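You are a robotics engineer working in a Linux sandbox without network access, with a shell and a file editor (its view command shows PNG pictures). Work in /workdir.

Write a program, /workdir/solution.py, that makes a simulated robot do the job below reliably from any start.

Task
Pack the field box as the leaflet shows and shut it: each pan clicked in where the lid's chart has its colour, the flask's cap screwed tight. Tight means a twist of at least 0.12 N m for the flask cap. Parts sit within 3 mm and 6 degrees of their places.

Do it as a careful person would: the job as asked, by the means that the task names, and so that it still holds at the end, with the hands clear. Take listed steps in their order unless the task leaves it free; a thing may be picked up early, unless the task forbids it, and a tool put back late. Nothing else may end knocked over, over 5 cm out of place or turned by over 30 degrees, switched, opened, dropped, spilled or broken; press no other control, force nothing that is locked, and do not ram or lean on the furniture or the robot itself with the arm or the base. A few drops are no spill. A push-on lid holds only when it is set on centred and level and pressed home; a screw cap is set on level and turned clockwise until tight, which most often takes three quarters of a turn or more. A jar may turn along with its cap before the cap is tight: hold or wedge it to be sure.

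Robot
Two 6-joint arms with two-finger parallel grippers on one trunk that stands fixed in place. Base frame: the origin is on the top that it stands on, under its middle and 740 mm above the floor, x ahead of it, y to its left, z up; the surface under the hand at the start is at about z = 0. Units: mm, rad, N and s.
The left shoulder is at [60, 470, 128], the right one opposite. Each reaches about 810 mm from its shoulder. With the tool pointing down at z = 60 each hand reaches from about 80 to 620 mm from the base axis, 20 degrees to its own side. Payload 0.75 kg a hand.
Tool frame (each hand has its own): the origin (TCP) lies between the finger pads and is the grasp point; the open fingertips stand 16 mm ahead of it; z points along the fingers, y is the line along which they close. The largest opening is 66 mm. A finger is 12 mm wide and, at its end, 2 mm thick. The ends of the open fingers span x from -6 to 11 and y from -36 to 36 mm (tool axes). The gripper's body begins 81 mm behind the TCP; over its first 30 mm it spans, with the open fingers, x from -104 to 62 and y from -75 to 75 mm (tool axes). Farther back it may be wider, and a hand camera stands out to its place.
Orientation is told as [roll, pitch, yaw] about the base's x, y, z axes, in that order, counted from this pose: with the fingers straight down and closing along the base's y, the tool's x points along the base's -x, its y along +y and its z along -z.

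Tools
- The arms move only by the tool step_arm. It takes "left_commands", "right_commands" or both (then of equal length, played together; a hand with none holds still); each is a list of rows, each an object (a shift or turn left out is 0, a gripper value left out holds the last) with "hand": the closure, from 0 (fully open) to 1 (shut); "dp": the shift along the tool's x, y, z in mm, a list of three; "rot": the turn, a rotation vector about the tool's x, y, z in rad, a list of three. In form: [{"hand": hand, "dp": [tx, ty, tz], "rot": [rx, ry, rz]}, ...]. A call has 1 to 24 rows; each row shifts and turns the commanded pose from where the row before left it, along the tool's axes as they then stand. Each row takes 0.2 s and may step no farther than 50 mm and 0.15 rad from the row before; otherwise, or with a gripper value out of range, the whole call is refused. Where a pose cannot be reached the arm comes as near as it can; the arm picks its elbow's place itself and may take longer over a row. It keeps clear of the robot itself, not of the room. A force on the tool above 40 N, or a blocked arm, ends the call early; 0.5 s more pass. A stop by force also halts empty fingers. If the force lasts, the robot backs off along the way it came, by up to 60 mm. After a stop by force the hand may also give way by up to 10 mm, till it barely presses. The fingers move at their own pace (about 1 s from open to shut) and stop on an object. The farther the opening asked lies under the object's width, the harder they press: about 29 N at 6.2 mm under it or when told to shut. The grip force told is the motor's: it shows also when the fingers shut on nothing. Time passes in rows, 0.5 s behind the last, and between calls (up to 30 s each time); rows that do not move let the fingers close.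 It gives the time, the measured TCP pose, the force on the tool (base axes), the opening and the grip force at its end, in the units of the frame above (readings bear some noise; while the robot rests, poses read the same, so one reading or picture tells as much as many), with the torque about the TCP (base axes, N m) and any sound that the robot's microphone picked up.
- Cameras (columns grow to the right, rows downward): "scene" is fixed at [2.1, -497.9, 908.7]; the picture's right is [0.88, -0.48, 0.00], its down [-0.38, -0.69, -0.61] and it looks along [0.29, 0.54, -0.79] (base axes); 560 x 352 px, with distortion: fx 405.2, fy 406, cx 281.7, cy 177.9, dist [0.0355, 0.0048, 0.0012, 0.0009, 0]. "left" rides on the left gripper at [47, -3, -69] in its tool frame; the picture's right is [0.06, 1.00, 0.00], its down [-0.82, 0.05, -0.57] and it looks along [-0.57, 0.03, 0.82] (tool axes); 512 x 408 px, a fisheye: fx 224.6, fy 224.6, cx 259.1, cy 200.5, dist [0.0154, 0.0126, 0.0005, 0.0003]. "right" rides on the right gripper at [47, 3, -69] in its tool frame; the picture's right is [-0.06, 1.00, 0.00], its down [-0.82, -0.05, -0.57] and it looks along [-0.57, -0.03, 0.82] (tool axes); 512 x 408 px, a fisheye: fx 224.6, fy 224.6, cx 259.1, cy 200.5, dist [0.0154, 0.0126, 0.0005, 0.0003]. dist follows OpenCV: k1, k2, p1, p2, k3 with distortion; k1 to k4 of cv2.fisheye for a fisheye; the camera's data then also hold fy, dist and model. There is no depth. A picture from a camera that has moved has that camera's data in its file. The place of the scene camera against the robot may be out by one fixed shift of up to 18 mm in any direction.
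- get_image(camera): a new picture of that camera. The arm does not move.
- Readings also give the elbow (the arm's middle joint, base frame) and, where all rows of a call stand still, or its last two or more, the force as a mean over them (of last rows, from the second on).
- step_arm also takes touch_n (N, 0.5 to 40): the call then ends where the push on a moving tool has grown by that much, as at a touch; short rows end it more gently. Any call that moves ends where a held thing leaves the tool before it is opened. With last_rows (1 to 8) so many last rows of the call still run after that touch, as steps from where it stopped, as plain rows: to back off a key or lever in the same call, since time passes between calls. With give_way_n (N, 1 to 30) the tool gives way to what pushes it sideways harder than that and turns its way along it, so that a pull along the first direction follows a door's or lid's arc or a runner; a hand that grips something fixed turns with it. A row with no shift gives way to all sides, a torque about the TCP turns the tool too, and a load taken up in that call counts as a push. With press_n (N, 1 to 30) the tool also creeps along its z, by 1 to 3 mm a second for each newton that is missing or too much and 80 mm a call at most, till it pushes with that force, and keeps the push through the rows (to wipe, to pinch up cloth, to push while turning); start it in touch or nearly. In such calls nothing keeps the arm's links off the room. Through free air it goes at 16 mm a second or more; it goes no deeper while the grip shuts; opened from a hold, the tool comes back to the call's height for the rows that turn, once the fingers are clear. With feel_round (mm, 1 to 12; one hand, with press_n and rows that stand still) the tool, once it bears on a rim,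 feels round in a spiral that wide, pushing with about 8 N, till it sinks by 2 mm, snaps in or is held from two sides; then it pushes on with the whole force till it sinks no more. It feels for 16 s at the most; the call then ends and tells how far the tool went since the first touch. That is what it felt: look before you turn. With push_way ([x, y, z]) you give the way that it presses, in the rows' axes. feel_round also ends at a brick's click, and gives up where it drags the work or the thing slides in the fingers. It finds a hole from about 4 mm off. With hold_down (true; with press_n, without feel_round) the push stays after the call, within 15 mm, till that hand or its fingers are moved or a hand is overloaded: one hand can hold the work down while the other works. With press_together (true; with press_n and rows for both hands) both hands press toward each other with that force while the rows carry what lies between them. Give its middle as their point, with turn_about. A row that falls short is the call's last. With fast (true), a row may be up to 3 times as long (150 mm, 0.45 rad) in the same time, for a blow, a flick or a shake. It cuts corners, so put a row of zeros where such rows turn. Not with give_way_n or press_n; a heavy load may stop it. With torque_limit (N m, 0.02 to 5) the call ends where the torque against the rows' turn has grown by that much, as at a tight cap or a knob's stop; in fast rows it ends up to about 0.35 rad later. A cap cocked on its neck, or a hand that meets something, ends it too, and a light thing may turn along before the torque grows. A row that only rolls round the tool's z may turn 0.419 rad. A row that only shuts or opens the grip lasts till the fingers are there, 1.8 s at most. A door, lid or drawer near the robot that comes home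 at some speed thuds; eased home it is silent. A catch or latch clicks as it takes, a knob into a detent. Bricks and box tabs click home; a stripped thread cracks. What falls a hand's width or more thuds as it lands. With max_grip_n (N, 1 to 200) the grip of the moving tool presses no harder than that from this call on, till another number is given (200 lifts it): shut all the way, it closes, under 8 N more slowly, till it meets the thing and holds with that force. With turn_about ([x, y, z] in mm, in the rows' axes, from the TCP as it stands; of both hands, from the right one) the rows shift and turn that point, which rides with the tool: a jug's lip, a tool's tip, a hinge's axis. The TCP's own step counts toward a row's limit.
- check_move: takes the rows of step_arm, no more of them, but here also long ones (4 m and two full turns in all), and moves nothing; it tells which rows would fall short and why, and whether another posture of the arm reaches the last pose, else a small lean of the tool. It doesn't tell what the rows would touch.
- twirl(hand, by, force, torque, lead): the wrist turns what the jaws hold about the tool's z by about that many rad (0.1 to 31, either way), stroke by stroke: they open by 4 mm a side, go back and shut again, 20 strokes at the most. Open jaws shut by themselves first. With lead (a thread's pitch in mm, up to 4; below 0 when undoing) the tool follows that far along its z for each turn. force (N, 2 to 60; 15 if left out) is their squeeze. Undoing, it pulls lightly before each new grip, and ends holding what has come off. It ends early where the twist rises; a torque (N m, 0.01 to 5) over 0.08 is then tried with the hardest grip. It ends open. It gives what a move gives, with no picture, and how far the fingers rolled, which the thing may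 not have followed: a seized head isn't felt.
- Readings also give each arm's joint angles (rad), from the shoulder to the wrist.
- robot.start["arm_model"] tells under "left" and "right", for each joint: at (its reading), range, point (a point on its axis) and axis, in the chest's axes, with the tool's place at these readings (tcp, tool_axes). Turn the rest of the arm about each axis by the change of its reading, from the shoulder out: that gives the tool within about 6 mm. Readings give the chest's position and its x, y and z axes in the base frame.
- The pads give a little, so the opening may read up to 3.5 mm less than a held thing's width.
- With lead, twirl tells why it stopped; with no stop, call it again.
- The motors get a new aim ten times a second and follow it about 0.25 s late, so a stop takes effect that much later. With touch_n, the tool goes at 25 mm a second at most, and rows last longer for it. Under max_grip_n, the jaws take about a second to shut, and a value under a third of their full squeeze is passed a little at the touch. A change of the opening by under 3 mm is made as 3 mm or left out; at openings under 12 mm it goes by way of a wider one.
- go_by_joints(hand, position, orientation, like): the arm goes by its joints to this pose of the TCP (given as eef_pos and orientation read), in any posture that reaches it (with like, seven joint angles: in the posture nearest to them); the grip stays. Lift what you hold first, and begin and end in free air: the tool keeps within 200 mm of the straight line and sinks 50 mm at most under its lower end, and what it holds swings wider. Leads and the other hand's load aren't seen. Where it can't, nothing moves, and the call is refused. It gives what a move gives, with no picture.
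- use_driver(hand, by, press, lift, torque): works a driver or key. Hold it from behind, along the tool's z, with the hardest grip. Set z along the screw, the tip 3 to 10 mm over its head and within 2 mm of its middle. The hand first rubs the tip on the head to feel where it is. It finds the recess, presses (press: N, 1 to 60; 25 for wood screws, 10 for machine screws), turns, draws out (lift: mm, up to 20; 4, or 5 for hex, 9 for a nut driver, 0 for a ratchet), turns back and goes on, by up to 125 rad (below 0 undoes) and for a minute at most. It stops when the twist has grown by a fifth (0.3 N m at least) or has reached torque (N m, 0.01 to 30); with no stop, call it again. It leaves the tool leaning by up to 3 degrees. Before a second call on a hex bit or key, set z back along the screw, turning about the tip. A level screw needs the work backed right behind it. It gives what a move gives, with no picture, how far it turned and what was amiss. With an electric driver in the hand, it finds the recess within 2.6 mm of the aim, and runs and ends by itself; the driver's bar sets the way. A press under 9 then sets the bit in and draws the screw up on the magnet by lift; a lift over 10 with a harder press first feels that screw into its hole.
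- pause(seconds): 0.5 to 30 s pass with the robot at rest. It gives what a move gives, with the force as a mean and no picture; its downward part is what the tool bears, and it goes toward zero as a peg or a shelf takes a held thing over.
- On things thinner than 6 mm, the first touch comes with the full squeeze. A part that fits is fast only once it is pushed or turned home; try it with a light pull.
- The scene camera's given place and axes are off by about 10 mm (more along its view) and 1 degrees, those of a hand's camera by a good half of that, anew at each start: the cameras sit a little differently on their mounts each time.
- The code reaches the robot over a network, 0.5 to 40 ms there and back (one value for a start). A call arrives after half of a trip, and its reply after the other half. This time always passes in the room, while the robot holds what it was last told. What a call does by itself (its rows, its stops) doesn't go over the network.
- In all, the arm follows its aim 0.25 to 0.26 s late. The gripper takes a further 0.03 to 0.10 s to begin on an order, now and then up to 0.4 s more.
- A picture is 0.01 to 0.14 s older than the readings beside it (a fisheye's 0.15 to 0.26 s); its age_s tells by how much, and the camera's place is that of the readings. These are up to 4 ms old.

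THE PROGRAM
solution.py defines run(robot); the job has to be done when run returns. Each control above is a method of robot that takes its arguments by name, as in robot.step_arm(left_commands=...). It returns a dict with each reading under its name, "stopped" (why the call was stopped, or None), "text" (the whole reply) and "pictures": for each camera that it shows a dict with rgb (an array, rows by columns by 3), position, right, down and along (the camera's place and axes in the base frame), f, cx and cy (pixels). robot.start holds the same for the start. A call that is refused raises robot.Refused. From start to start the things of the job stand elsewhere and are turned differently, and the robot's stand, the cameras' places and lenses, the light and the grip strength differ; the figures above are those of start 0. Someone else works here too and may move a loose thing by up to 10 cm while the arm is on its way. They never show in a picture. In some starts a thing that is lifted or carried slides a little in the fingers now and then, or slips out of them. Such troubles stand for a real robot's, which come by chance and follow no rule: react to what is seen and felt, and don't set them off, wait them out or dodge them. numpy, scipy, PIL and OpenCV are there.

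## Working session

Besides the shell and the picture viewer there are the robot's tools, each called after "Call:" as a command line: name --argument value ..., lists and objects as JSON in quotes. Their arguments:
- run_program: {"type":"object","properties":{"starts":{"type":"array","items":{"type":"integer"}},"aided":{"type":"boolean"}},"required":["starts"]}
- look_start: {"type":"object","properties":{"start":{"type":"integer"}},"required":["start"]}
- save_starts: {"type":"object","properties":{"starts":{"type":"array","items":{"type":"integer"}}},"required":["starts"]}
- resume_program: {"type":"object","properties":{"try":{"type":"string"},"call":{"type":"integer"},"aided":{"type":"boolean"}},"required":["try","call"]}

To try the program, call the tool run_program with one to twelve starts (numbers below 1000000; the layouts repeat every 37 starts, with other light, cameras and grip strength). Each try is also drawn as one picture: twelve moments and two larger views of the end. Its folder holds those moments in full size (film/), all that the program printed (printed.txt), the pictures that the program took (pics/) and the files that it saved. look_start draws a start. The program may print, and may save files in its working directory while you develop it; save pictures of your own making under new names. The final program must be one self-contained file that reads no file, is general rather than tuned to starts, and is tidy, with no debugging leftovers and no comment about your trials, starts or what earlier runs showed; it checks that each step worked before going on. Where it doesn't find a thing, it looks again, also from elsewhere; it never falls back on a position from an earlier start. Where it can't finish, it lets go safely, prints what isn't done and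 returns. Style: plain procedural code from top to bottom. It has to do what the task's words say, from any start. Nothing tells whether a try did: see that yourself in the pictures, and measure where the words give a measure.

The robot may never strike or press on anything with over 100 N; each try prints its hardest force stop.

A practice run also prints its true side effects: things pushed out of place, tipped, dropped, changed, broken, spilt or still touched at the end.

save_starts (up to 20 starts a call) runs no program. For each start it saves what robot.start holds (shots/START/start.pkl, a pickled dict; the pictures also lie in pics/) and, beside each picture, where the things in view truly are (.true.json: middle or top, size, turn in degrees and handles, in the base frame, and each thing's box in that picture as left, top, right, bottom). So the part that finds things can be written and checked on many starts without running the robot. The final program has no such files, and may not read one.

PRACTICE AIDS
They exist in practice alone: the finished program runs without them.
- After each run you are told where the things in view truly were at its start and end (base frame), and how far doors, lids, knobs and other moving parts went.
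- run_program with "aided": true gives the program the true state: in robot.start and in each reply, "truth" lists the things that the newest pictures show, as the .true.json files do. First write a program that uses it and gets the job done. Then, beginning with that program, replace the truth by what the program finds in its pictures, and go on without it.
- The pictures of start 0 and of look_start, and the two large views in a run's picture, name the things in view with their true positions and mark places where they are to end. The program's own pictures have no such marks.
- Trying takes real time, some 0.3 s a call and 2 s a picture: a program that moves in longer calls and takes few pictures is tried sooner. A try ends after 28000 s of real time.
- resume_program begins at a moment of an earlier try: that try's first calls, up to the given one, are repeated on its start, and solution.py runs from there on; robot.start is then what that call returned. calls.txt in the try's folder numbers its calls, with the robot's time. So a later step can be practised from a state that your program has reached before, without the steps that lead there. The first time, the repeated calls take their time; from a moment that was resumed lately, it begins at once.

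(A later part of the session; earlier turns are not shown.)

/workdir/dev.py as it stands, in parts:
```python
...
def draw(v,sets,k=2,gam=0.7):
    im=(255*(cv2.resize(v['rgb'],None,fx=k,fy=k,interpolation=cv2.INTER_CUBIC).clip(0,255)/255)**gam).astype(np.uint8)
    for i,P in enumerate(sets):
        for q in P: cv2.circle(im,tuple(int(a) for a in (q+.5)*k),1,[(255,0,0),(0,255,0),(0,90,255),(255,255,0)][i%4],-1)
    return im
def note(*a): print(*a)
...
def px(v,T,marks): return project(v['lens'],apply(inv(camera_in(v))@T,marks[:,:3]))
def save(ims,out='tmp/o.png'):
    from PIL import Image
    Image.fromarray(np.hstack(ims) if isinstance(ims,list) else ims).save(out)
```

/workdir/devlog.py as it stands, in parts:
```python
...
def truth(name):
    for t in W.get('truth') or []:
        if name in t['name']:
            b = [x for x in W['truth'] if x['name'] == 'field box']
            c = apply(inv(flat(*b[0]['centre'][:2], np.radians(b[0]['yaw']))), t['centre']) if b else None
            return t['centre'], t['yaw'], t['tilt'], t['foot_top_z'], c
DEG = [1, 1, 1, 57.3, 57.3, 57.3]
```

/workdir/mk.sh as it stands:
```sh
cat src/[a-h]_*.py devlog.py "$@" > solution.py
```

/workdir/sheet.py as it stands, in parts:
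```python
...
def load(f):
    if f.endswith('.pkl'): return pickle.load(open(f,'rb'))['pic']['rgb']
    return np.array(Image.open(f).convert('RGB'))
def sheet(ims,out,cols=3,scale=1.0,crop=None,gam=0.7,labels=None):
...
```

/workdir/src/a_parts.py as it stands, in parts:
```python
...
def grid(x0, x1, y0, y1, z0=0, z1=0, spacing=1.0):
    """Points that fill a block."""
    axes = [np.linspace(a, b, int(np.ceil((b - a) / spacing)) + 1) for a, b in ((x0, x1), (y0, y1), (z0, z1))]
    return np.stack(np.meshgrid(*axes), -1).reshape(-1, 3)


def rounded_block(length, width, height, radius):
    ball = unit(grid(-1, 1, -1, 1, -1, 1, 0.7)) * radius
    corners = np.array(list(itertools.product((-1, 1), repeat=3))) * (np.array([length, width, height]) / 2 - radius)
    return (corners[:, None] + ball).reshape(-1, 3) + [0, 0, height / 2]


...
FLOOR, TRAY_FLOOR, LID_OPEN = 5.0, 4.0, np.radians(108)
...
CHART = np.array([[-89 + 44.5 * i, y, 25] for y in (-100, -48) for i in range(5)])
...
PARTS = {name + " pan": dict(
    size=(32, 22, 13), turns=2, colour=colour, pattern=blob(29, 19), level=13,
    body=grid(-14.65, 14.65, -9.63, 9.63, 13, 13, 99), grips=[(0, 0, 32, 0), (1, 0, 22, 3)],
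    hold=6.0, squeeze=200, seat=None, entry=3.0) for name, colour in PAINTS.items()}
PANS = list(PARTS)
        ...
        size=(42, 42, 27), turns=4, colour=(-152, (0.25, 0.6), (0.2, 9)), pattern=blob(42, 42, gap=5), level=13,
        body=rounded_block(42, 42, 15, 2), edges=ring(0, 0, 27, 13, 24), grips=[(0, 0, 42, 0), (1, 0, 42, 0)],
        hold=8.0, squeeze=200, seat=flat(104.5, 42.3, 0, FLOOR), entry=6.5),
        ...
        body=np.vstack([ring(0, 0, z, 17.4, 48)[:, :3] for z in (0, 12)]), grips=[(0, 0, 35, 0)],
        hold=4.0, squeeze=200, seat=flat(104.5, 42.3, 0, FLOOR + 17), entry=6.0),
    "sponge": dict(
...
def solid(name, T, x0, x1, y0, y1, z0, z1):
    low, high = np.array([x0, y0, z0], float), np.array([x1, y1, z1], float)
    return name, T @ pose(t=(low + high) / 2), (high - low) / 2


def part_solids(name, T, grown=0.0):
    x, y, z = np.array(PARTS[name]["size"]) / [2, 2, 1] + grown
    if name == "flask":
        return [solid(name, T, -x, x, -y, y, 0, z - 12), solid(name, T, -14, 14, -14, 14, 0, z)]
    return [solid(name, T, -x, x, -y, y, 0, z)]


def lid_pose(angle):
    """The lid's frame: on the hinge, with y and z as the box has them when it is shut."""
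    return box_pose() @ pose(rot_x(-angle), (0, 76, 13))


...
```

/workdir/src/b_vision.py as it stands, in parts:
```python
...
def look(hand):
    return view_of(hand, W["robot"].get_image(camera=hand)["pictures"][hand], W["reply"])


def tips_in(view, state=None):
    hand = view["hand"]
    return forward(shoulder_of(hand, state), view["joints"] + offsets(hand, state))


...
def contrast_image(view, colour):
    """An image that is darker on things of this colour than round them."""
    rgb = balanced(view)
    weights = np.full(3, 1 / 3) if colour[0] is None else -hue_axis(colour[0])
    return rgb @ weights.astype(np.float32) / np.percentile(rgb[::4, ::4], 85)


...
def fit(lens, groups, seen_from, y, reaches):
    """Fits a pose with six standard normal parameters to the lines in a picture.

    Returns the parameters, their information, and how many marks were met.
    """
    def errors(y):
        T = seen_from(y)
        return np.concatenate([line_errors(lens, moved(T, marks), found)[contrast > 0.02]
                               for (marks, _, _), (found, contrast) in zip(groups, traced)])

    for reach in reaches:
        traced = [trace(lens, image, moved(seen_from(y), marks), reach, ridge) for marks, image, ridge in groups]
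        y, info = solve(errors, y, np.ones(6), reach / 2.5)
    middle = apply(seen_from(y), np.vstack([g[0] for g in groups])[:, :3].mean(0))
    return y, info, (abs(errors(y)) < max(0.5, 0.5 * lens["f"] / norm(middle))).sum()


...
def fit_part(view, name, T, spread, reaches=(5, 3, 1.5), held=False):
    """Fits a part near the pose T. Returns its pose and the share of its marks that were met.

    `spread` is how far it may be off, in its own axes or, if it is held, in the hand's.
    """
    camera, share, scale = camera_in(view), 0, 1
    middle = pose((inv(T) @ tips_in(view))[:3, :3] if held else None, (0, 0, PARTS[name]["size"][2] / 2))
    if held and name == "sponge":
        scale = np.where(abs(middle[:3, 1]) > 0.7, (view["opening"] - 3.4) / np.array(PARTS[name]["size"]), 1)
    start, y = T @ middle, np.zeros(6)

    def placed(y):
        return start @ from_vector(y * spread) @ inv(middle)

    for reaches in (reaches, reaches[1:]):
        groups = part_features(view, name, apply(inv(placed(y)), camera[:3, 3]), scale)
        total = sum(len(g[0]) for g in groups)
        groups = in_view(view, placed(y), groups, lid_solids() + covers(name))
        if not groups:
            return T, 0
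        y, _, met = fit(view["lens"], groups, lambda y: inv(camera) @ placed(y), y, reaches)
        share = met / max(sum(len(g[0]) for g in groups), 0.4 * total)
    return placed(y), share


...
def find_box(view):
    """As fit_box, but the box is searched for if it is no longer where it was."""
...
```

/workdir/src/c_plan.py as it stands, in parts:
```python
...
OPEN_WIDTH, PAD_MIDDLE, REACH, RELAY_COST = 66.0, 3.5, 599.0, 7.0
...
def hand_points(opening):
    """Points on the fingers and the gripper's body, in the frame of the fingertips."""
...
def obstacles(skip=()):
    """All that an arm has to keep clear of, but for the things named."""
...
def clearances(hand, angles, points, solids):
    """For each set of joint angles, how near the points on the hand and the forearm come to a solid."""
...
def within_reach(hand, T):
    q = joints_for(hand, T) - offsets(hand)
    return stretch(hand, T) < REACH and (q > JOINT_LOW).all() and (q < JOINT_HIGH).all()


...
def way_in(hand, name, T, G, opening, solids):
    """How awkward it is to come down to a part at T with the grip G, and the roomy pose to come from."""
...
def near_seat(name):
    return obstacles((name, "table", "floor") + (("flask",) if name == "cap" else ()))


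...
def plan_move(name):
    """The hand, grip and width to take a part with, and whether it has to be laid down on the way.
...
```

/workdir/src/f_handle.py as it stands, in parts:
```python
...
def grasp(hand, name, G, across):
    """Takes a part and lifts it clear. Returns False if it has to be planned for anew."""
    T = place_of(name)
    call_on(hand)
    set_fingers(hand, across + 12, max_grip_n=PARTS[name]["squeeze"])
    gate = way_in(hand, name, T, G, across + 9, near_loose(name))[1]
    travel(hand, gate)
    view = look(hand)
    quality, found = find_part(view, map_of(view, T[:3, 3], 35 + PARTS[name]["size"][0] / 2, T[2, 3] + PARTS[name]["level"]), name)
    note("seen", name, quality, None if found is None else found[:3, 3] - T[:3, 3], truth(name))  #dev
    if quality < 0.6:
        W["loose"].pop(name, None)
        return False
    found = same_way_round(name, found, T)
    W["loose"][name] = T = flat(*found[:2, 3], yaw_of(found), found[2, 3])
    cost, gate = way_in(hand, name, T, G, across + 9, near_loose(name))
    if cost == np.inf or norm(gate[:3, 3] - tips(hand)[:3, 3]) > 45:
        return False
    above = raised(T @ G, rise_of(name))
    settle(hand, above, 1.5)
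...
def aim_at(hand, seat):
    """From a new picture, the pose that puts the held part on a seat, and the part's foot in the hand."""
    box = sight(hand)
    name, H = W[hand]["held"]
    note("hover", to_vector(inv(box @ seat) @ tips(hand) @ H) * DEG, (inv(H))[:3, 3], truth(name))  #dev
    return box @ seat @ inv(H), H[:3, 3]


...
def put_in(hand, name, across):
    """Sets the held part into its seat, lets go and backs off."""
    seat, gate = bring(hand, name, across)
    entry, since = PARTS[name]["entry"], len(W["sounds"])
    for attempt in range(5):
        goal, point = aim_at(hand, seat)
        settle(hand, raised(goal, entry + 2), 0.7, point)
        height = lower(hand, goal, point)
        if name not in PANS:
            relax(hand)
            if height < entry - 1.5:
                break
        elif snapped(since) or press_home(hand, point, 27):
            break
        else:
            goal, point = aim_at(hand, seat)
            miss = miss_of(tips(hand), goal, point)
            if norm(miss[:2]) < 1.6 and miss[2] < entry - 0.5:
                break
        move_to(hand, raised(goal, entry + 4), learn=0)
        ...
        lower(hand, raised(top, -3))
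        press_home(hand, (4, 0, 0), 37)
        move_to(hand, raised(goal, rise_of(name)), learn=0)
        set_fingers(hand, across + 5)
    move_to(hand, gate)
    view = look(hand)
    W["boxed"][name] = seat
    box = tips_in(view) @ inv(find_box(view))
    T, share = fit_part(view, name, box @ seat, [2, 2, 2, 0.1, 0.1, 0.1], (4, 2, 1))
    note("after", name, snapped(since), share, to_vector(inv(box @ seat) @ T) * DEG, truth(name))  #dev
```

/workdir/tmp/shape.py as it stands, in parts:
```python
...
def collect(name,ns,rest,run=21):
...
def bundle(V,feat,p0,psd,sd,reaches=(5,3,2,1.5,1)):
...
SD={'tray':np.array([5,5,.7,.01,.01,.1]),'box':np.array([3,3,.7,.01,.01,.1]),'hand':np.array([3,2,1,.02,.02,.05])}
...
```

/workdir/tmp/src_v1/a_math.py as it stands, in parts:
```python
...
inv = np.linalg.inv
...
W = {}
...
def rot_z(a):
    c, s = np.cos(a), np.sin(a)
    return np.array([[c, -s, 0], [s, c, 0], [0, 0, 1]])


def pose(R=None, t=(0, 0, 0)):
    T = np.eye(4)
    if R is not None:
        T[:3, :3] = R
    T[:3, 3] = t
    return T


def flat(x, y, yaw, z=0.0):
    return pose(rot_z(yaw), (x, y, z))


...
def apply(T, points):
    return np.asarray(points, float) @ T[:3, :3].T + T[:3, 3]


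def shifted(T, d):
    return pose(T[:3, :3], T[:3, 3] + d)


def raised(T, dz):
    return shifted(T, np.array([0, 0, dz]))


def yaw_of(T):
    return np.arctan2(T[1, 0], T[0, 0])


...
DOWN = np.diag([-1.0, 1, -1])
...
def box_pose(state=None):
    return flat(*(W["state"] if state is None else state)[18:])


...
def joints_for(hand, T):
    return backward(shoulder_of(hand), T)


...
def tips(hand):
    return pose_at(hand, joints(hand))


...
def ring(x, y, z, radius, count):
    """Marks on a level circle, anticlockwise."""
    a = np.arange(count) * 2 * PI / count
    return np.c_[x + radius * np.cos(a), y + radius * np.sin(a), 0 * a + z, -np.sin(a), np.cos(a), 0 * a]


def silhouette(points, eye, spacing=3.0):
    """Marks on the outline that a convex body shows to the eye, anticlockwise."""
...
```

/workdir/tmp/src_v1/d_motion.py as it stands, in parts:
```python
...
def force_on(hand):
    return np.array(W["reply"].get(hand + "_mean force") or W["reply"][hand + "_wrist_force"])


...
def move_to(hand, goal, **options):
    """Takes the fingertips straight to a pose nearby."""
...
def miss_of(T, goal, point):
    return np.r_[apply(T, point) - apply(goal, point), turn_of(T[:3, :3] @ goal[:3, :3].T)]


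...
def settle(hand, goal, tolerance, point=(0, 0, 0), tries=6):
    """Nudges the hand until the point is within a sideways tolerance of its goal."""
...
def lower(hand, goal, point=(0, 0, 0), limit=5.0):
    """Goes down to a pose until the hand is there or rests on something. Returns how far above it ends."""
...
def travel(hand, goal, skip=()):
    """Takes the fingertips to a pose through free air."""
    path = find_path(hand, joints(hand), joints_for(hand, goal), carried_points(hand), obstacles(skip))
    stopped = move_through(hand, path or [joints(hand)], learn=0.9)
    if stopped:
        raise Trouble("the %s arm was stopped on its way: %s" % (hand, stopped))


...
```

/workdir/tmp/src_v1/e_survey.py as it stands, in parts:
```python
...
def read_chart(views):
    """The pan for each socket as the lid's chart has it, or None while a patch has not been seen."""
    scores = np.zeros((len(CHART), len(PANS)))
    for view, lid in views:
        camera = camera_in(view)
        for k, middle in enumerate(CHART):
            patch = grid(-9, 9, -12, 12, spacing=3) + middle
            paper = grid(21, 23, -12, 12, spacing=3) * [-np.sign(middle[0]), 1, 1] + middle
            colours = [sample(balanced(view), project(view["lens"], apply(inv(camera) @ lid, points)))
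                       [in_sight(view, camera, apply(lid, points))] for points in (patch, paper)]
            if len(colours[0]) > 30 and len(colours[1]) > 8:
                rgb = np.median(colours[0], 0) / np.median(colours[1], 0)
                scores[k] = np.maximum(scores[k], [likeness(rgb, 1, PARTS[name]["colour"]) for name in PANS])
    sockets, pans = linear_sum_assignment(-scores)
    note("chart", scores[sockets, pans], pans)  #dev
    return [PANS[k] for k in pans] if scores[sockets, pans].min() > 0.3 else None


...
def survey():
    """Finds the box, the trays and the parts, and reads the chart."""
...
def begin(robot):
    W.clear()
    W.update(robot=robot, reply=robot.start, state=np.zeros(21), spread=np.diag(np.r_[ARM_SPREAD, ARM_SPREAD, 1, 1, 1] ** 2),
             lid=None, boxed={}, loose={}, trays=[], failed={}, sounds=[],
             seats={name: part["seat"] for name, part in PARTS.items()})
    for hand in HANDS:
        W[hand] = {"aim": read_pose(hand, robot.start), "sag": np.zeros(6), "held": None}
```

View /workdir/tmp/o.png

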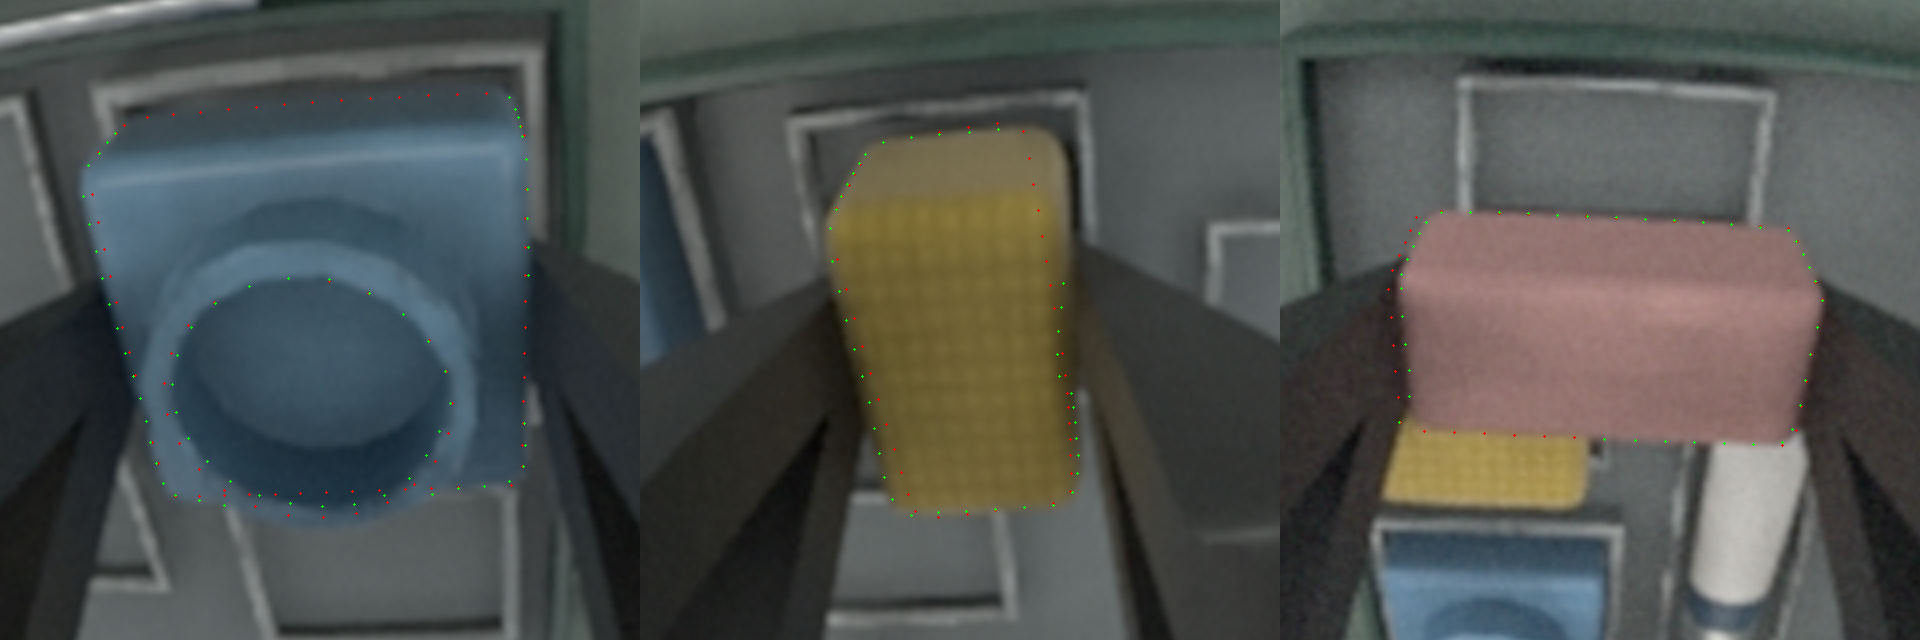

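```bash
cd /workdir && cat > tmp/s4.py <<'E'
src=open('tmp/shape.py').read().split("if __name__")[0]; exec(src)
_lw=lw
def lw(run,n):
    v=_lw(run,n); W['state'][18:20]+=(rot_z(W['state'][20])@[-1.1,-2.05,0])[:2]
    for k in W['boxed']: W['boxed'][k]=shifted(W['boxed'][k],np.array([1.1,2.05,0 if k in PANS or k=='brush' else 1]))
    for k in W['seats']: W['seats'][k]=shifted(W['seats'][k],np.array([1.1,2.05,0]))
    return v
def f(p,eye,v):
    size=(42,42,15,2); base=rounded_block(*size); m=silhouette(base,eye)
    m[:,:3]=m[:,:3]*[p[0]/42,p[0]/42,p[1]/15]
    return [(m,contrast_image(v,PARTS['flask']['colour']),False),(ring(0,0,p[3],p[2],24),v['grey'],False)]
V=collect('flask',(23,24,25,26,27,32,39,49),0)
CROP=(70,70)
ims=bundle(V,f,[42,15,12.4,27],[.5,1,1,.3],SD)
save(np.vstack([np.hstack(ims[:4]),np.hstack(ims[4:])]))
E
python3 tmp/s4.py
```

```text
box searched [214.06 -52.36   4.77] (27, 199, array([ 0.36, -0.08, -1.12,  0.19, -0.59, -0.34]))Traceback (most recent call last):
    m, n = a.shape[-2:]
    ^^^^
ValueError: not enough values to unpack (expected 2, got 0)

During handling of the above exception, another exception occurred:

Traceback (most recent call last):
  File "/workdir/tmp/s4.py", line 12, in <module>
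    V=collect('flask',(23,24,25,26,27,32,39,49),0)
  File "<string>", line 14, in collect
numpy.linalg.LinAlgError: 0-dimensional array given. Array must be at least two-dimensional
```

```bash
cd /workdir && sed -i 's/max(0.5, 0.5 \* lens\["f"\] \/ norm(middle))/max(0.6, 0.75 * lens["f"] \/ norm(middle))/' src/b_vision.py && python3 tmp/s4.py
```

```text
p [41.42 17.96 12.49 27.04]
tray [-0.11  0.36  0.57 -0.02  0.18 -0.02]
hand [ 0.07 -0.05 -0.66  0.04 -0.41 -0.17]
hand [ 0.03 -0.02 -0.49  0.05 -0.27 -0.53]
hand [ 0.03  0.12 -0.4   0.04 -0.48 -0.37]
box [ 0.13  0.47 -0.05 -0.   -0.18  0.47]
box [-0.37  1.1  -0.75 -0.06  0.11  0.61]
box [-0.42 -0.18 -0.7  -0.16 -0.35 -0.12]
box [-1.35 -4.37  1.27  0.53  0.15 -0.06]
```

View /workdir/tmp/o.png

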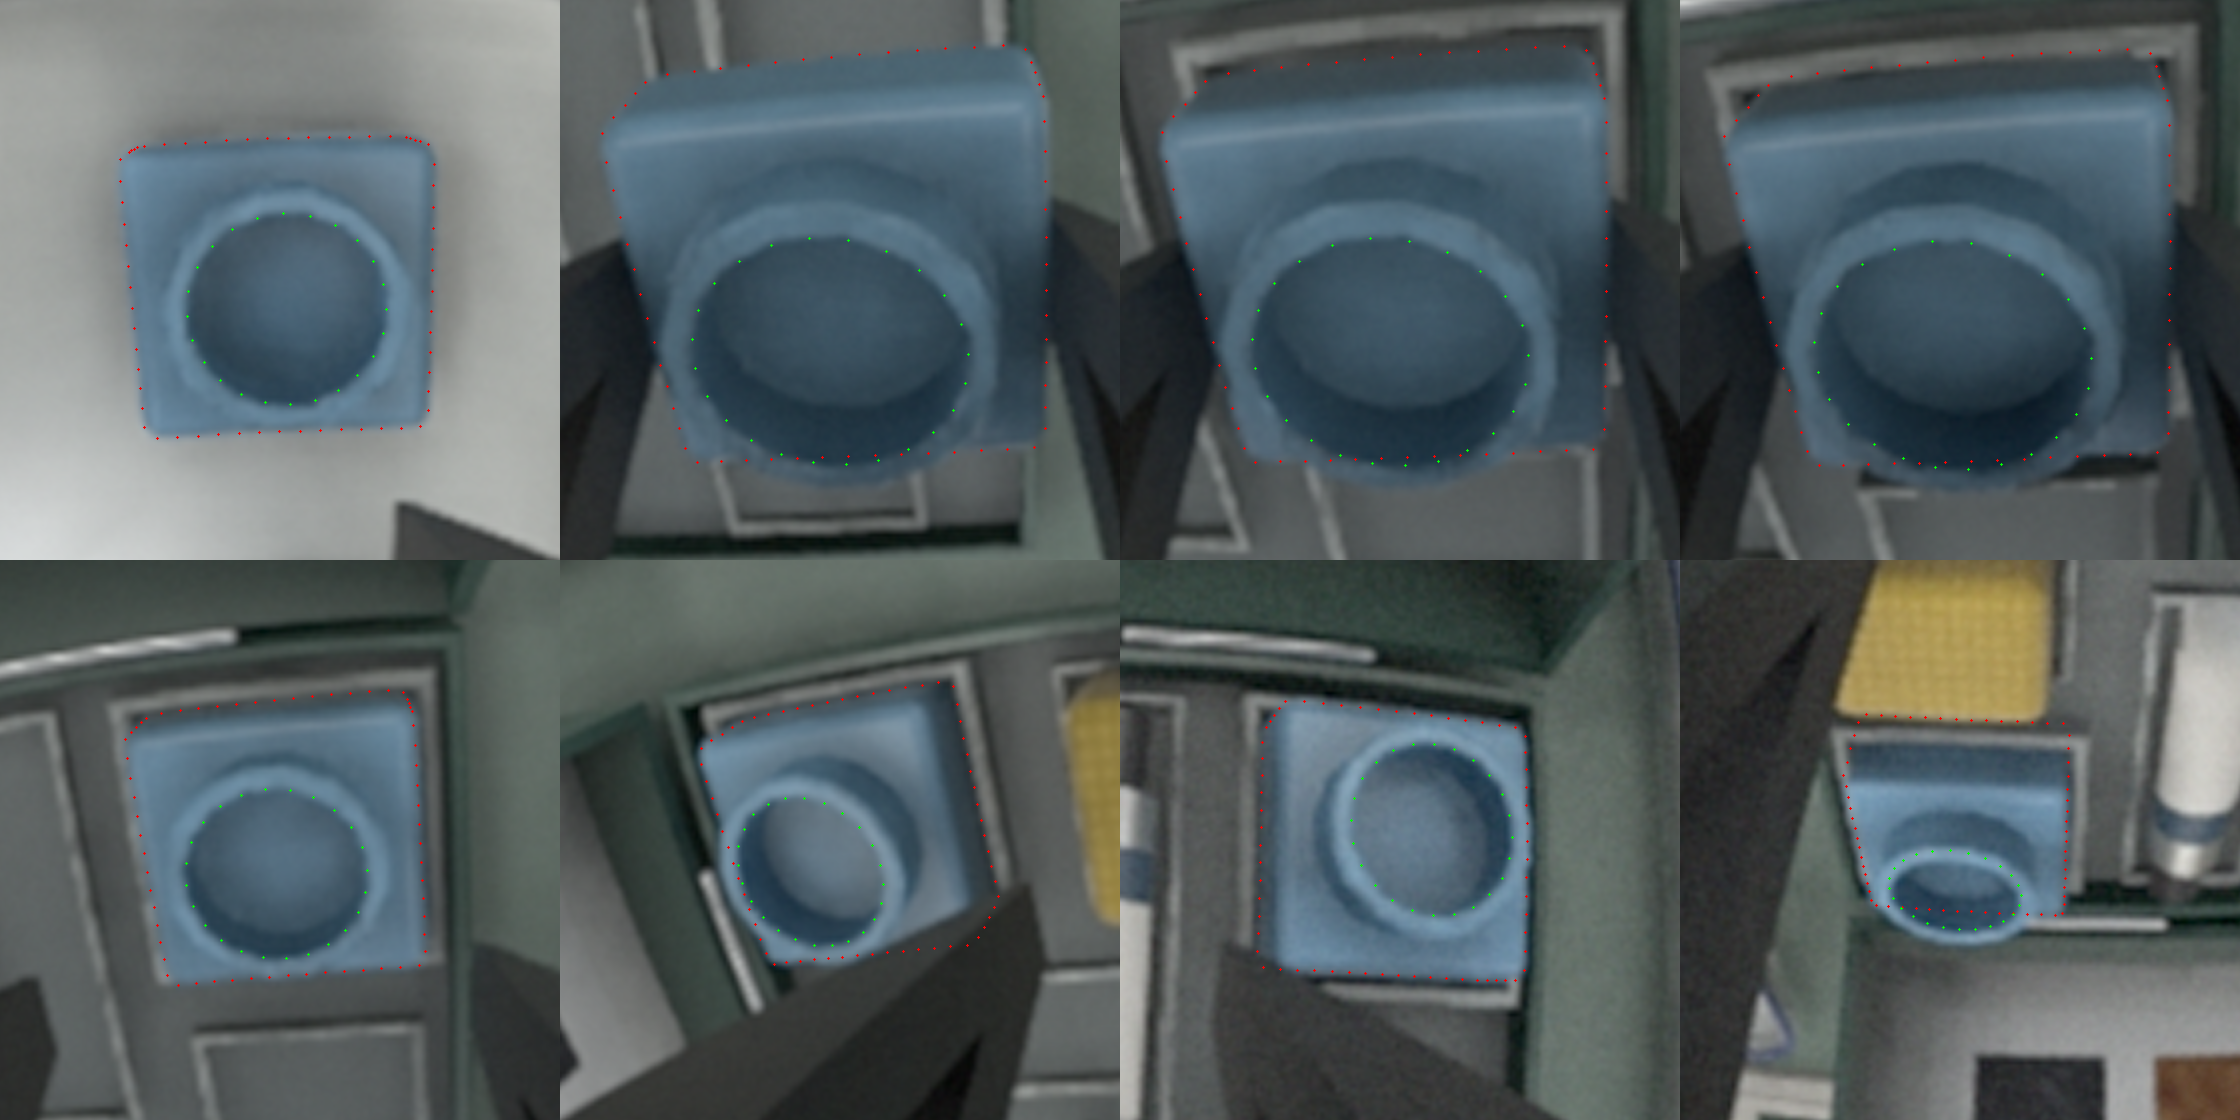

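```bash
cd /workdir && python3 - <<'E'
def rep(a,b):
    global s
    assert a in s, a
    s=s.replace(a,b)
p='src/a_parts.py'; s=open(p).read()
rep("body=rounded_block(42, 42, 15, 2), edges=ring(0, 0, 27, 13, 24)","body=rounded_block(41.5, 41.5, 18, 2), edges=ring(0, 0, 27, 12.5, 24)")
rep("0, z - 12), solid(name, T, -14, 14, -14, 14, 0, z)]","0, z - 9), solid(name, T, -14, 14, -14, 14, 0, z)]")
rep("flat(104.5, 42.3, 0, FLOOR + 17), entry=6.0","flat(104.5, 42.3, 0, FLOOR + 19), entry=8.0")
open(p,'w').write(s)
p='src/b_vision.py'; s=open(p).read()
rep('view["opening"] - 3.4','view["opening"] - 1.5')
open(p,'w').write(s)
p='src/f_handle.py'; s=open(p).read()
rep("""    note("after", name,""","""    if name not in PANS:
        S = inv(box) @ T
        W["boxed"][name] = flat(*S[:2, 3], yaw_of(S), seat[2, 3])
    note("after", name,""")
rep("[2, 2, 2, 0.1, 0.1, 0.1], (4, 2, 1))","[2, 2, 1, 0.02, 0.02, 0.1], (4, 2, 1))")
rep("""    view = look(hand)
    W["boxed"][name] = seat
    box = tips_in(view) @ inv(find_box(view))
""","""    view = look(hand)
    del W["boxed"][name]
    box = tips_in(view) @ inv(find_box(view))
    W["boxed"][name] = seat
""")
open(p,'w').write(s)
E
cat > exp5.py <<'E'

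def tq(hand): return np.array(W['reply'][hand+'_torque'])
def cap_range(hand, centre):
    solids=obstacles(("cap","flask","table","floor")); ok=[]
    yaws=np.radians(np.arange(-180,360,5))
    G=pose(DOWN,(0,0,PARTS['cap']['hold']))@pose(t=(-PAD_MIDDLE,0,0))
    for y in yaws:
        P=flat(*centre[:2],y,centre[2])@G
        ok.append(within_reach(hand,P) and clearances(hand,[joints_for(hand,P)],hand_points(43),solids)[0]>1)
    note('range',''.join('#' if o else '.' for o in ok))
    runs=[list(g) for k,g in itertools.groupby(zip(yaws,ok),key=lambda a:a[1]) if k]
    r=max(runs,key=len); return r[0][0],r[-1][0],G
def run(robot):
    begin(robot); survey()
    for name in ['flask']:
        note('=====', name)
        for i in range(3):
            h, index, G, across, spot = plan_move(name)
            if grasp(h, name, G, across): break
        put_in(h, name, across)
    name='cap'; note('=====', name)
    W['seats']['cap']=raised(W['boxed']['flask'],19)
    for i in range(3):
        h, index, G, across, spot = plan_move(name)
        if grasp(h, name, G, across): break
    centre=(box_pose()@W['seats']['cap'])[:3,3]
    a,b,G0=cap_range(h,centre); note(a,b)
    H=W[h]['held'][1]
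    # turn the seat so that the hand starts at b
    seat=inv(box_pose())@flat(*centre[:2],b,centre[2])@G0@H
    seat=flat(*W['seats']['cap'][:2,3],yaw_of(seat),W['seats']['cap'][2,3])
    travel(h, way_in(h, name, box_pose() @ seat, inv(H), across + 5, near_seat(name))[1])
    goal,point=aim_at(h,seat)
    move_to(h,raised(goal,16)); settle(h,raised(goal,12),1.0,point)
    goal,point=aim_at(h,seat)
    settle(h,raised(goal,10),0.6,point)
    height=lower(h,goal,point)
    goal,point=aim_at(h,seat)
    note('height',height,force_on(h),tq(h), W['reply']['text'])
    start=tips(h); c=apply(start,point)
    for k in range(1,int((b-a)/np.radians(10))+1):
        Rz=pose(t=c)@pose(rot_z(-np.radians(10*k)))@pose(t=-c)
        st=move_to(h,raised(Rz@start,-1),learn=0,rest=2)
        note('turn',k*10,miss_of(tips(h),Rz@start,point)*DEG,force_on(h),tq(h),st)
        if k%3==0: look(h); note(truth('flask cap'),[ (t['name'],t['centre'],t['yaw'],t.get('foot_top_z')) for t in W['truth'] if t['name'] in('flask','field box','water flask')])
    look(h)
    note(W['truth'])
E
sh mk.sh exp5.py
```

```text
(no output)
```

Call:
run_program --starts '[34]' --aided true

```text
start 34: the program crashed; ended at 46 s after 28 calls; force stops 0; side effects: none; picture: runs/022_start34/film.png
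truly, at the start (base frame, mm): field box middle [259.0, 21.0, 16.0], turned -88.0 degrees; white gouache tube middle [384.0, 227.0, 12.0], turned -87.0 degrees; water flask middle [370.0, -191.0, 18.0], turned -87.0 degrees; pocket sponge middle [379.0, -340.0, 15.0], turned -82.0 degrees; pink eraser middle [384.0, 282.0, 12.0], turned 0.0 degrees; pocket brush middle [204.0, -275.0, 18.0], turned -87.0 degrees; mixing insert middle [280.0, -271.0, 10.0], turned -87.0 degrees; lemon pan middle [118.0, 336.0, 7.0], turned -93.0 degrees; tangerine pan middle [300.0, 282.0, 11.0], turned -86.0 degrees; vermilion pan middle [101.0, 271.0, 7.0], turned -106.0 degrees; opera pan middle [384.0, 338.0, 11.0], turned -96.0 degrees; mauve pan middle [300.0, 394.0, 11.0], turned -84.0 degrees; azure pan middle [300.0, 226.0, 11.0], turned -89.0 degrees; lagoon pan middle [216.0, 394.0, 11.0], turned -94.0 degrees; leaf green pan middle [300.0, 338.0, 11.0], turned -82.0 degrees; earth brown pan middle [384.0, 394.0, 11.0], turned -87.0 degrees
truly, at the end (base frame, mm): field box middle [259.0, 21.0, 16.0], turned -88.0 degrees; white gouache tube middle [384.0, 227.0, 12.0], turned -87.0 degrees; water flask middle [370.0, -191.0, 18.0], turned -87.0 degrees; pocket sponge middle [379.0, -340.0, 15.0], turned -82.0 degrees; pink eraser middle [384.0, 282.0, 12.0], turned 0.0 degrees; pocket brush middle [204.0, -275.0, 18.0], turned -87.0 degrees; mixing insert middle [280.0, -271.0, 10.0], turned -87.0 degrees; lemon pan middle [118.0, 336.0, 7.0], turned -93.0 degrees; tangerine pan middle [300.0, 282.0, 11.0], turned -86.0 degrees; vermilion pan middle [101.0, 271.0, 7.0], turned -106.0 degrees; opera pan middle [384.0, 338.0, 11.0], turned -96.0 degrees; mauve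 pan middle [300.0, 394.0, 11.0], turned -84.0 degrees; azure pan middle [300.0, 226.0, 11.0], turned -89.0 degrees; leaf green pan middle [300.0, 338.0, 11.0], turned -82.0 degrees; earth brown pan middle [384.0, 394.0, 11.0], turned -87.0 degrees; lamp black pan middle [239.0, 345.0, 11.0], turned 133.0 degrees
Traceback (most recent call last):
  File "solution.py", line 1510, in run
    begin(robot); survey()
                  ~~~~~~^^
  File "solution.py", line 1309, in survey
    raise Trouble("the lid's chart could not be read")
<run_path>.Trouble: the lid's chart could not be read
```

```bash
cd /workdir && cat runs/022_start34/log.txt | cut -c1-200; cat > tmp/t3.py <<'E'
exec(open('dev.py').read())
ims=[]
for n in (5,6,7):
    v=lw(22,n); seen=find_box(v); print(v['fit'])
    L=tips_in(v)@inv(seen)@inv(box_pose())@lid_pose(W['lid'])
    ims.append(draw(v,[px(v,L,np.vstack([grid(-9,9,-12,12,spacing=6)+m for m in CHART])),px(v,L,np.vstack([grid(21, 23, -12, 12, spacing=6) * [-np.sign(m[0]), 1, 1] + m for m in CHART]))],1.3 if 0 else 2)[::1])
save(cv2.resize(np.hstack(ims),None,fx=.66,fy=.66,interpolation=cv2.INTER_AREA))
E
python3 tmp/t3.py
```

```text
   0.0 path 0 20.00 [20. 20.]
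   2.2 look 0 left [209.63 297.56 208.6 ]
   2.2 path 0 20.00 [20. 20.]
   3.9 look 1 left [362.77 313.53 209.  ]
   3.9 path 0 20.00 [20. 20.]
   6.2 path 0 20.00 [20. 20.]
   8.7 look 2 right [ 210.23 -297.64  210.2 ]
   8.7 path 0 20.00 [20. 20.]
  10.5 look 3 right [ 359.   -313.46  209.  ]
  10.5 path 0 20.00 [20. 20.]
  12.9 path 0 20.00 [20. 20.]
  16.6 look 4 left [247.18  27.81 203.  ]
  16.6 path 0 20.00 [20. 20.]
  21.2 look 5 left [224.12  89.77 181.57]
  21.2 chart [1. 1. 0. 1. 0. 1. 1. 0. 1. 0.] [0 1 2 3 4 5 6 7 8 9]
  21.2 path 0 20.00 [20. 20.]
  25.5 look 6 left [206.17 -27.33 186.63]
  25.5 chart [1. 1. 0. 1. 1. 1. 1. 0. 1. 1.] [0 1 2 3 4 5 6 7 8 9]
  25.5 path 0 20.00 [20. 20.]
  28.2 look 7 left [184.72  15.69 180.1 ]
  28.2 chart [1. 1. 0. 1. 1. 1. 1. 0. 1. 1.] [0 1 2 3 4 5 6 7 8 9]
  28.2 path 0 1.50 [20.    8.93]
  31.7 look 8 left [183.32  65.54 185.91]
  31.7 chart [1. 1. 0. 1. 1. 1. 1. 0. 1. 1.] [0 1 2 3 4 5 6 7 8 9]
  31.7 path 0 3.83 [ 9.48 20.  ]
  37.9 look 9 left [182.05 -31.53 189.09]
  37.9 chart [1. 1. 0. 1. 1. 1. 1. 0. 1. 1.] [0 1 2 3 4 5 6 7 8 9]
  37.9 path 0 20.00 [20. 20.]
  39.5 look 10 left [235.88  16.79 179.79]
  39.5 chart [1. 1. 0. 1. 1. 1. 1. 0. 1. 1.] [0 1 2 3 4 5 6 7 8 9]
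  39.5 path 0 21.26 [20. 20.]
  45.7 look 11 left [231.05  14.07 184.28]
  45.7 chart [1. 1. 0. 1. 1. 1. 1. 0. 1. 1.] [0 1 2 3 4 5 6 7 8 9]
(175, 178, array([-2.16,  0.57,  0.46, -0.17, -0.23, -0.24]))
(156, 167, array([ 0.05, -0.63, -0.65,  0.67,  0.28, -0.1 ]))
(216, 223, array([-0.21,  0.72,  0.9 ,  0.76,  0.5 , -0.11]))
```

View /workdir/tmp/o.png

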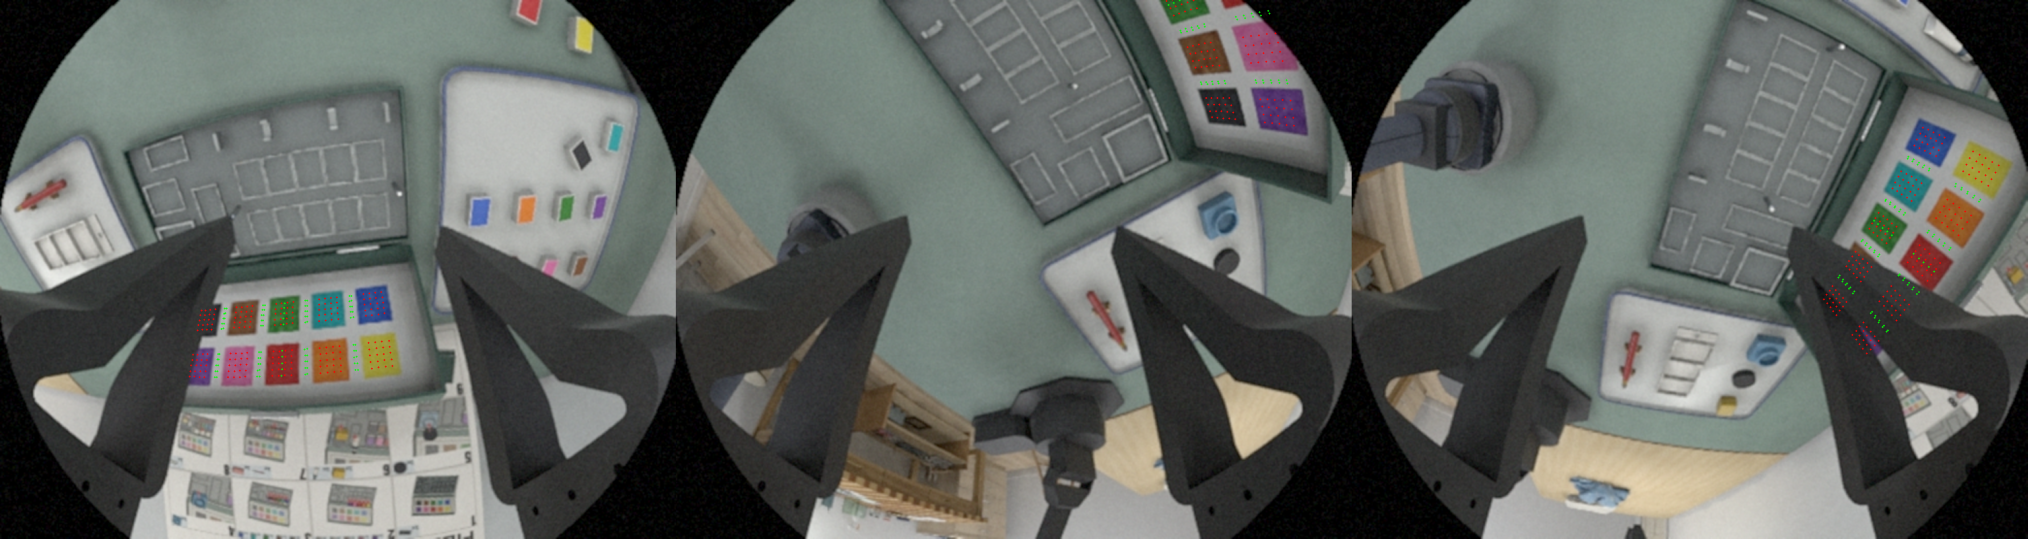

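```bash
cd /workdir && sed -i 's/\[-np.sign(middle\[0\]), 1, 1\]/[np.copysign(1, -middle[0]), 1, 1]/' src/e_survey.py && sh mk.sh exp5.py
```

```text
(no output)
```

Call:
run_program --starts '[34]' --aided true

```text
start 34: the program ran to its end; ended at 142 s after 88 calls; force stops 0; side effects: fb pot cap is still touched; picture: runs/023_start34/film.png
truly, at the start (base frame, mm): field box middle [259.0, 21.0, 16.0], turned -88.0 degrees; white gouache tube middle [384.0, 227.0, 12.0], turned -87.0 degrees; water flask middle [370.0, -191.0, 18.0], turned -87.0 degrees; pocket sponge middle [379.0, -340.0, 15.0], turned -82.0 degrees; pink eraser middle [384.0, 282.0, 12.0], turned 0.0 degrees; pocket brush middle [204.0, -275.0, 18.0], turned -87.0 degrees; mixing insert middle [280.0, -271.0, 10.0], turned -87.0 degrees; lemon pan middle [118.0, 336.0, 7.0], turned -93.0 degrees; tangerine pan middle [300.0, 282.0, 11.0], turned -86.0 degrees; vermilion pan middle [101.0, 271.0, 7.0], turned -106.0 degrees; opera pan middle [384.0, 338.0, 11.0], turned -96.0 degrees; mauve pan middle [300.0, 394.0, 11.0], turned -84.0 degrees; azure pan middle [300.0, 226.0, 11.0], turned -89.0 degrees; lagoon pan middle [216.0, 394.0, 11.0], turned -94.0 degrees; leaf green pan middle [300.0, 338.0, 11.0], turned -82.0 degrees; earth brown pan middle [384.0, 394.0, 11.0], turned -87.0 degrees
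truly, at the end (base frame, mm): field box middle [259.0, 21.0, 16.0], turned -88.0 degrees; white gouache tube middle [384.0, 227.0, 12.0], turned -87.0 degrees; water flask middle [304.0, -81.0, 19.0], turned -178.0 degrees; pocket sponge middle [379.0, -340.0, 15.0], turned -82.0 degrees; pink eraser middle [384.0, 282.0, 12.0], turned 0.0 degrees; pocket brush middle [204.0, -275.0, 18.0], turned -87.0 degrees; mixing insert middle [280.0, -271.0, 10.0], turned -87.0 degrees; lemon pan middle [118.0, 336.0, 7.0], turned -93.0 degrees; tangerine pan middle [300.0, 282.0, 11.0], turned -86.0 degrees; vermilion pan middle [101.0, 271.0, 7.0], turned -106.0 degrees; opera pan middle [384.0, 338.0, 11.0], turned -96.0 degrees; mauve pan middle [300.0, 394.0, 11.0], turned -84.0 degrees; azure pan middle [300.0, 226.0, 11.0], turned -89.0 degrees; lagoon pan middle [216.0, 394.0, 11.0], turned -94.0 degrees; leaf green pan middle [300.0, 338.0, 11.0], turned -82.0 degrees; earth brown pan middle [384.0, 394.0, 11.0], turned -87.0 degrees
```

```bash
cd /workdir && sed -n '/===== flask/,$p' runs/023_start34/log.txt | grep -v settle | cut -c1-330 | head -90
```

```text
  37.2 ===== flask
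  37.2 plan flask 3.78 3.78 ('right', 7) [-0.   -3.5   8.    2.22  2.22  0.  ] None
  58.0 path 8 6.17 [20. 20.]
  66.1 look 9 right [ 341.67 -190.2    64.59]
  66.1 seen flask 0.93 [-0.3  -3.89  5.22] ([370.0, -191.0, 18.0], -87.0, 0, [4.0, 31.0], array([215.74, 103.53,  18.  ]))
  70.6 closed 41.00 26.80
  72.5 path 10 0.60 [17.64 16.33]
  84.0 look 10 right [296.57 -82.53  72.08]
  84.0 sight 0.92 [-0.09  0.5  -5.57 -0.16  0.26 -0.2 ] (130, 133, array([-0.35,  1.06,  0.74, -0.91, -0.12, -0.24]))
  86.2 look 11 right [299.59 -83.24  30.46]
  86.2 sight 0.77 [ 0.03 -0.09  0.17 -0.27  0.04  0.07] (106, 113, array([-0.04,  0.54,  0.48, -0.61, -0.36, -0.17]))
  86.2 hover [ 0.17  0.03 11.78 -0.37  0.35 -0.44] [ 0.01 -4.01 13.24] ([304.0, -81.0, 31.0], -179.0, 1, [17.0, 44.0], array([103.51,  41.41,  31.  ]))
  88.4   lower [-0.57 -0.66  3.28 -0.29  0.79 -0.11] [-1.19 -1.72  1.24]
  89.5   lower [-0.05 -0.37  0.2  -0.7   0.39  0.23] [-2.28 -3.99  3.34]
  90.4 look 12 right [299.97 -83.09  18.77]
  90.4 sight 0.68 [ 0.09 -0.13  0.09 -0.17 -0.19 -0.08] (90, 99, array([-0.05,  0.33,  0.99,  0.08, -0.28,  0.04]))
  90.4 down ([304.0, -81.0, 19.0], -178.0, 1, [5.0, 33.0], array([103.51,  41.41,  19.  ]))
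  93.5 look 13 right [297.67 -84.11  74.89]
  93.5 after flask False 0.84 [ 0.43 -0.67 -1.25  0.12  0.3   0.56] ([304.0, -82.0, 19.0], -178.0, 0, [5.0, 32.0], array([104.51,  41.38,  19.  ]))
  93.5 ===== cap
  93.5 plan cap 0.03 0.03 ('right', 14) [-3.03  1.75  4.    3.03 -0.81  0.  ] None
  98.5 path 10 6.57 [20. 20.]
 102.5 look 14 right [ 368.55 -264.86   62.08]
 102.5 seen cap 1.00 [ 4.57 -1.41  2.55] None
 105.6 closed 35.10 26.90
 107.4 range ##########.........##########.........................############################.........##########.......
 107.4 1.57 3.93
 107.4 path 10 2.77 [20. 20.]
 114.3 look 15 right [298.62 -84.29  77.41]
 114.3 sight 1.00 [-0.3   0.15 -1.34 -0.89 -0.47 -0.05] (123, 127, array([-0.3 ,  0.54, -1.43, -0.78,  1.4 ,  0.36]))
 114.3 hover [ 0.38  2.21 48.38 -1.31 -0.47  0.48] [-2.69  1.5   6.22] None
 116.5 look 16 right [301.3  -84.49  41.89]
 116.5 sight 0.97 [ 0.2  -0.17  0.39 -0.73 -0.5   0.47] (95, 104, array([-0.08,  0.47, -0.87, -0.49,  0.74,  0.35]))
 116.5 hover [ 0.44  0.11 12.69  0.04 -0.58  0.45] [-2.82  1.62  5.87] None
 123.3   lower [ 0.73 -0.3   6.79  0.37  0.55 -0.08] [-1.27 -1.58  3.68]
 124.4   lower [ 0.17  0.29  5.86 -0.12 -0.11  0.18] [-2.45 -3.64  8.58]
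 124.4 look 17 right [301.47 -84.56  35.19]
 124.4 sight 0.97 [ 0.24 -0.24  0.08 -1.41 -0.6   0.34] (92, 98, array([ 0.52,  0.94, -0.79, -0.21,  0.86,  0.11]))
 124.4 hover [ 0.77 -1.31  5.97 -1.54 -0.59  0.59] [-2.99  1.74  5.87] None
 124.4 height 5.86 [-2.45 -3.64  8.58] [-0.23 -0.03 -0.01] time: 124.4
left_eef_pos: [260.0, 422.7, 229.5]
left_orientation: [-0.009, -0.038, -0.084]
left_wrist_force: [0.2, -0.4, 0.3]
left_mean force: [-0.26, 0.34, -0.15]
left_torque: [0.0, 0.01, 0.0]
left_width: 65.9
left_gripper_force: 0.2
left_joint angles: [0.229, -0.536, 0.0, 2.065, 0.003, 1.574, 0.143]
left_elbow: [-38.9, 493.0, 415.9]
right_eef_pos: [301.8, -81.3, 48.6]
right_orientation: [-0.002, -0.03, -2.398]
right_wrist_force: [-1.5, -4.0, 7.9]
right_mean force: [-2.45, -3.64, 8.58]
right_torque: [-0.23, -0.03, -0.01]
right_width: 35.1
right_gripper_force: 26.7
right_joint angles: [1.009, 0.468, 0.0, 1.517, 0.01, 1.185, -2.88]
right_elbow: [160.0, -309.9, 368.8]
right joints allow a turn about the tool's z of: [5.934, -0.175]
chest position: [0.2, -0.0, 128.0]
chest axes: [[1.0, 0.0, 0.0001], [0.0, 1.0, 0.0], [-0.0001, 0.0, 1.0]]
 125.9 turn 10 [ 0.81  0.04 -0.09  0.04 -0.12  0.31] [2.11 2.37 5.7 ] [-0.19 -0.1   0.05] None
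 127.2 turn 20 [ 0.76 -0.23 -0.19 -0.23 -0.24  0.01] [2.96 4.56 4.14] [-0.2  -0.01  0.02] None
 128.5 turn 30 [ 0.89 -0.57 -0.08 -0.09 -0.24  0.09] [2.66 3.94 3.95] [-0.29  0.02  0.06] None
 128.5 look 18 right [301.41 -83.53  35.17]
 128.5 None [('field box', [259.0, 21.0, 16.0], -88.0, [0.0, 31.0]), ('water flask', [304.0, -81.0, 19.0], -180.0, [5.0, 32.0])]
 129.8 turn 40 [ 0.94 -0.84 -0.29 -0.21 -0.03  0.  ] [2.49 2.94 4.03] [-0.17  0.03  0.05] None
 131.1 turn 50 [ 0.78 -1.06 -0.39 -0.2  -0.04  0.19] [3.07 3.19 4.05] [-0.3   0.05  0.05] None
 132.4 turn 60 [ 0.65 -1.37 -0.39 -0.15 -0.1   0.39] [3.2  3.68 4.11] [-0.25  0.09  0.05] None
 132.4 look 19 right [301.21 -82.5   34.87]
 132.4 None [('field box', [259.0, 21.0, 16.0], -88.0, [0.0, 31.0]), ('water flask', [304.0, -81.0, 18.0], 180.0, [5.0, 32.0])]
 133.8 turn 70 [ 1.06 -1.34 -0.29 -0.25  0.01  0.3 ] [1.46 0.99 3.65] [-0.14  0.11  0.03] None
 135.1 turn 80 [ 0.84 -1.56 -0.39 -0.3  -0.03  0.1 ] [1.57 2.12 4.41] [-0.23  0.2   0.01] None
 136.4 turn 90 [ 0.66 -1.81 -0.4  -0.34  0.14  0.19] [1.53 1.55 0.56] [-0.05  0.05  0.03] None
 136.4 look 20 right [302.2  -81.31  34.86]
 136.4 None [('field box', [259.0, 21.0, 16.0], -88.0, [0.0, 31.0]), ('water flask', [304.0, -81.0, 19.0], 180.0, [5.0, 32.0])]
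 137.7 turn 100 [ 0.55 -1.58 -1.11 -0.34 -0.03  0.44] [1.51 1.28 5.89] [-0.2   0.16  0.06] None
 139.1 turn 110 [ 0.46 -1.61 -1.22 -0.33  0.03 -0.17] [1.08 0.23 6.27] [-0.18  0.25  0.01] None
 140.4 turn 120 [ 0.11 -1.55 -1.03 -0.42 -0.02  0.38] [ 0.39 -0.9   4.12] [-0.16  0.12  0.04] None
 140.4 look 21 right [303.24 -80.15  34.22]
 140.4 None [('field box', [259.0, 21.0, 16.0], -88.0, [0.0, 31.0]), ('water flask', [304.0, -81.0, 19.0], -178.0, [5.0, 32.0])]
 141.7 turn 130 [-0.15 -1.6  -1.14 -0.44  0.02  0.06] [-0.77 -2.77  3.92] [-0.23  0.2  -0.02] None
 141.7 look 22 right [303.62 -80.1   34.11]
 141.7 [{'name': 'field box', 'centre': [259.0, 21.0, 16.0], 'size': [266.0, 146.0, 31.0], 'yaw': -88.0, 'tilt': 0, 'foot_top_z': [0.0, 31.0]}, {'name': 'white gouache tube', 'centre': [384.0, 227.0, 12.0], 'size': [22.0, 72.0, 16.0], 'yaw': -87.0, 'tilt': 5, 'foot_top_z': [3.0, 21.0]}, {'name': 'water flask', 'centre': [304.0, 
```

```bash
cd /workdir && python3 -c "
from sheet import *
import glob
N=len(glob.glob('runs/023_start34/V_*.pkl'))
ns=list(range(14,N))
sheet([load('runs/023_start34/V_%d.pkl'%n) for n in ns],'tmp/o.png',cols=4,scale=0.95,labels=ns)
"
```

```text
(no output)
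```

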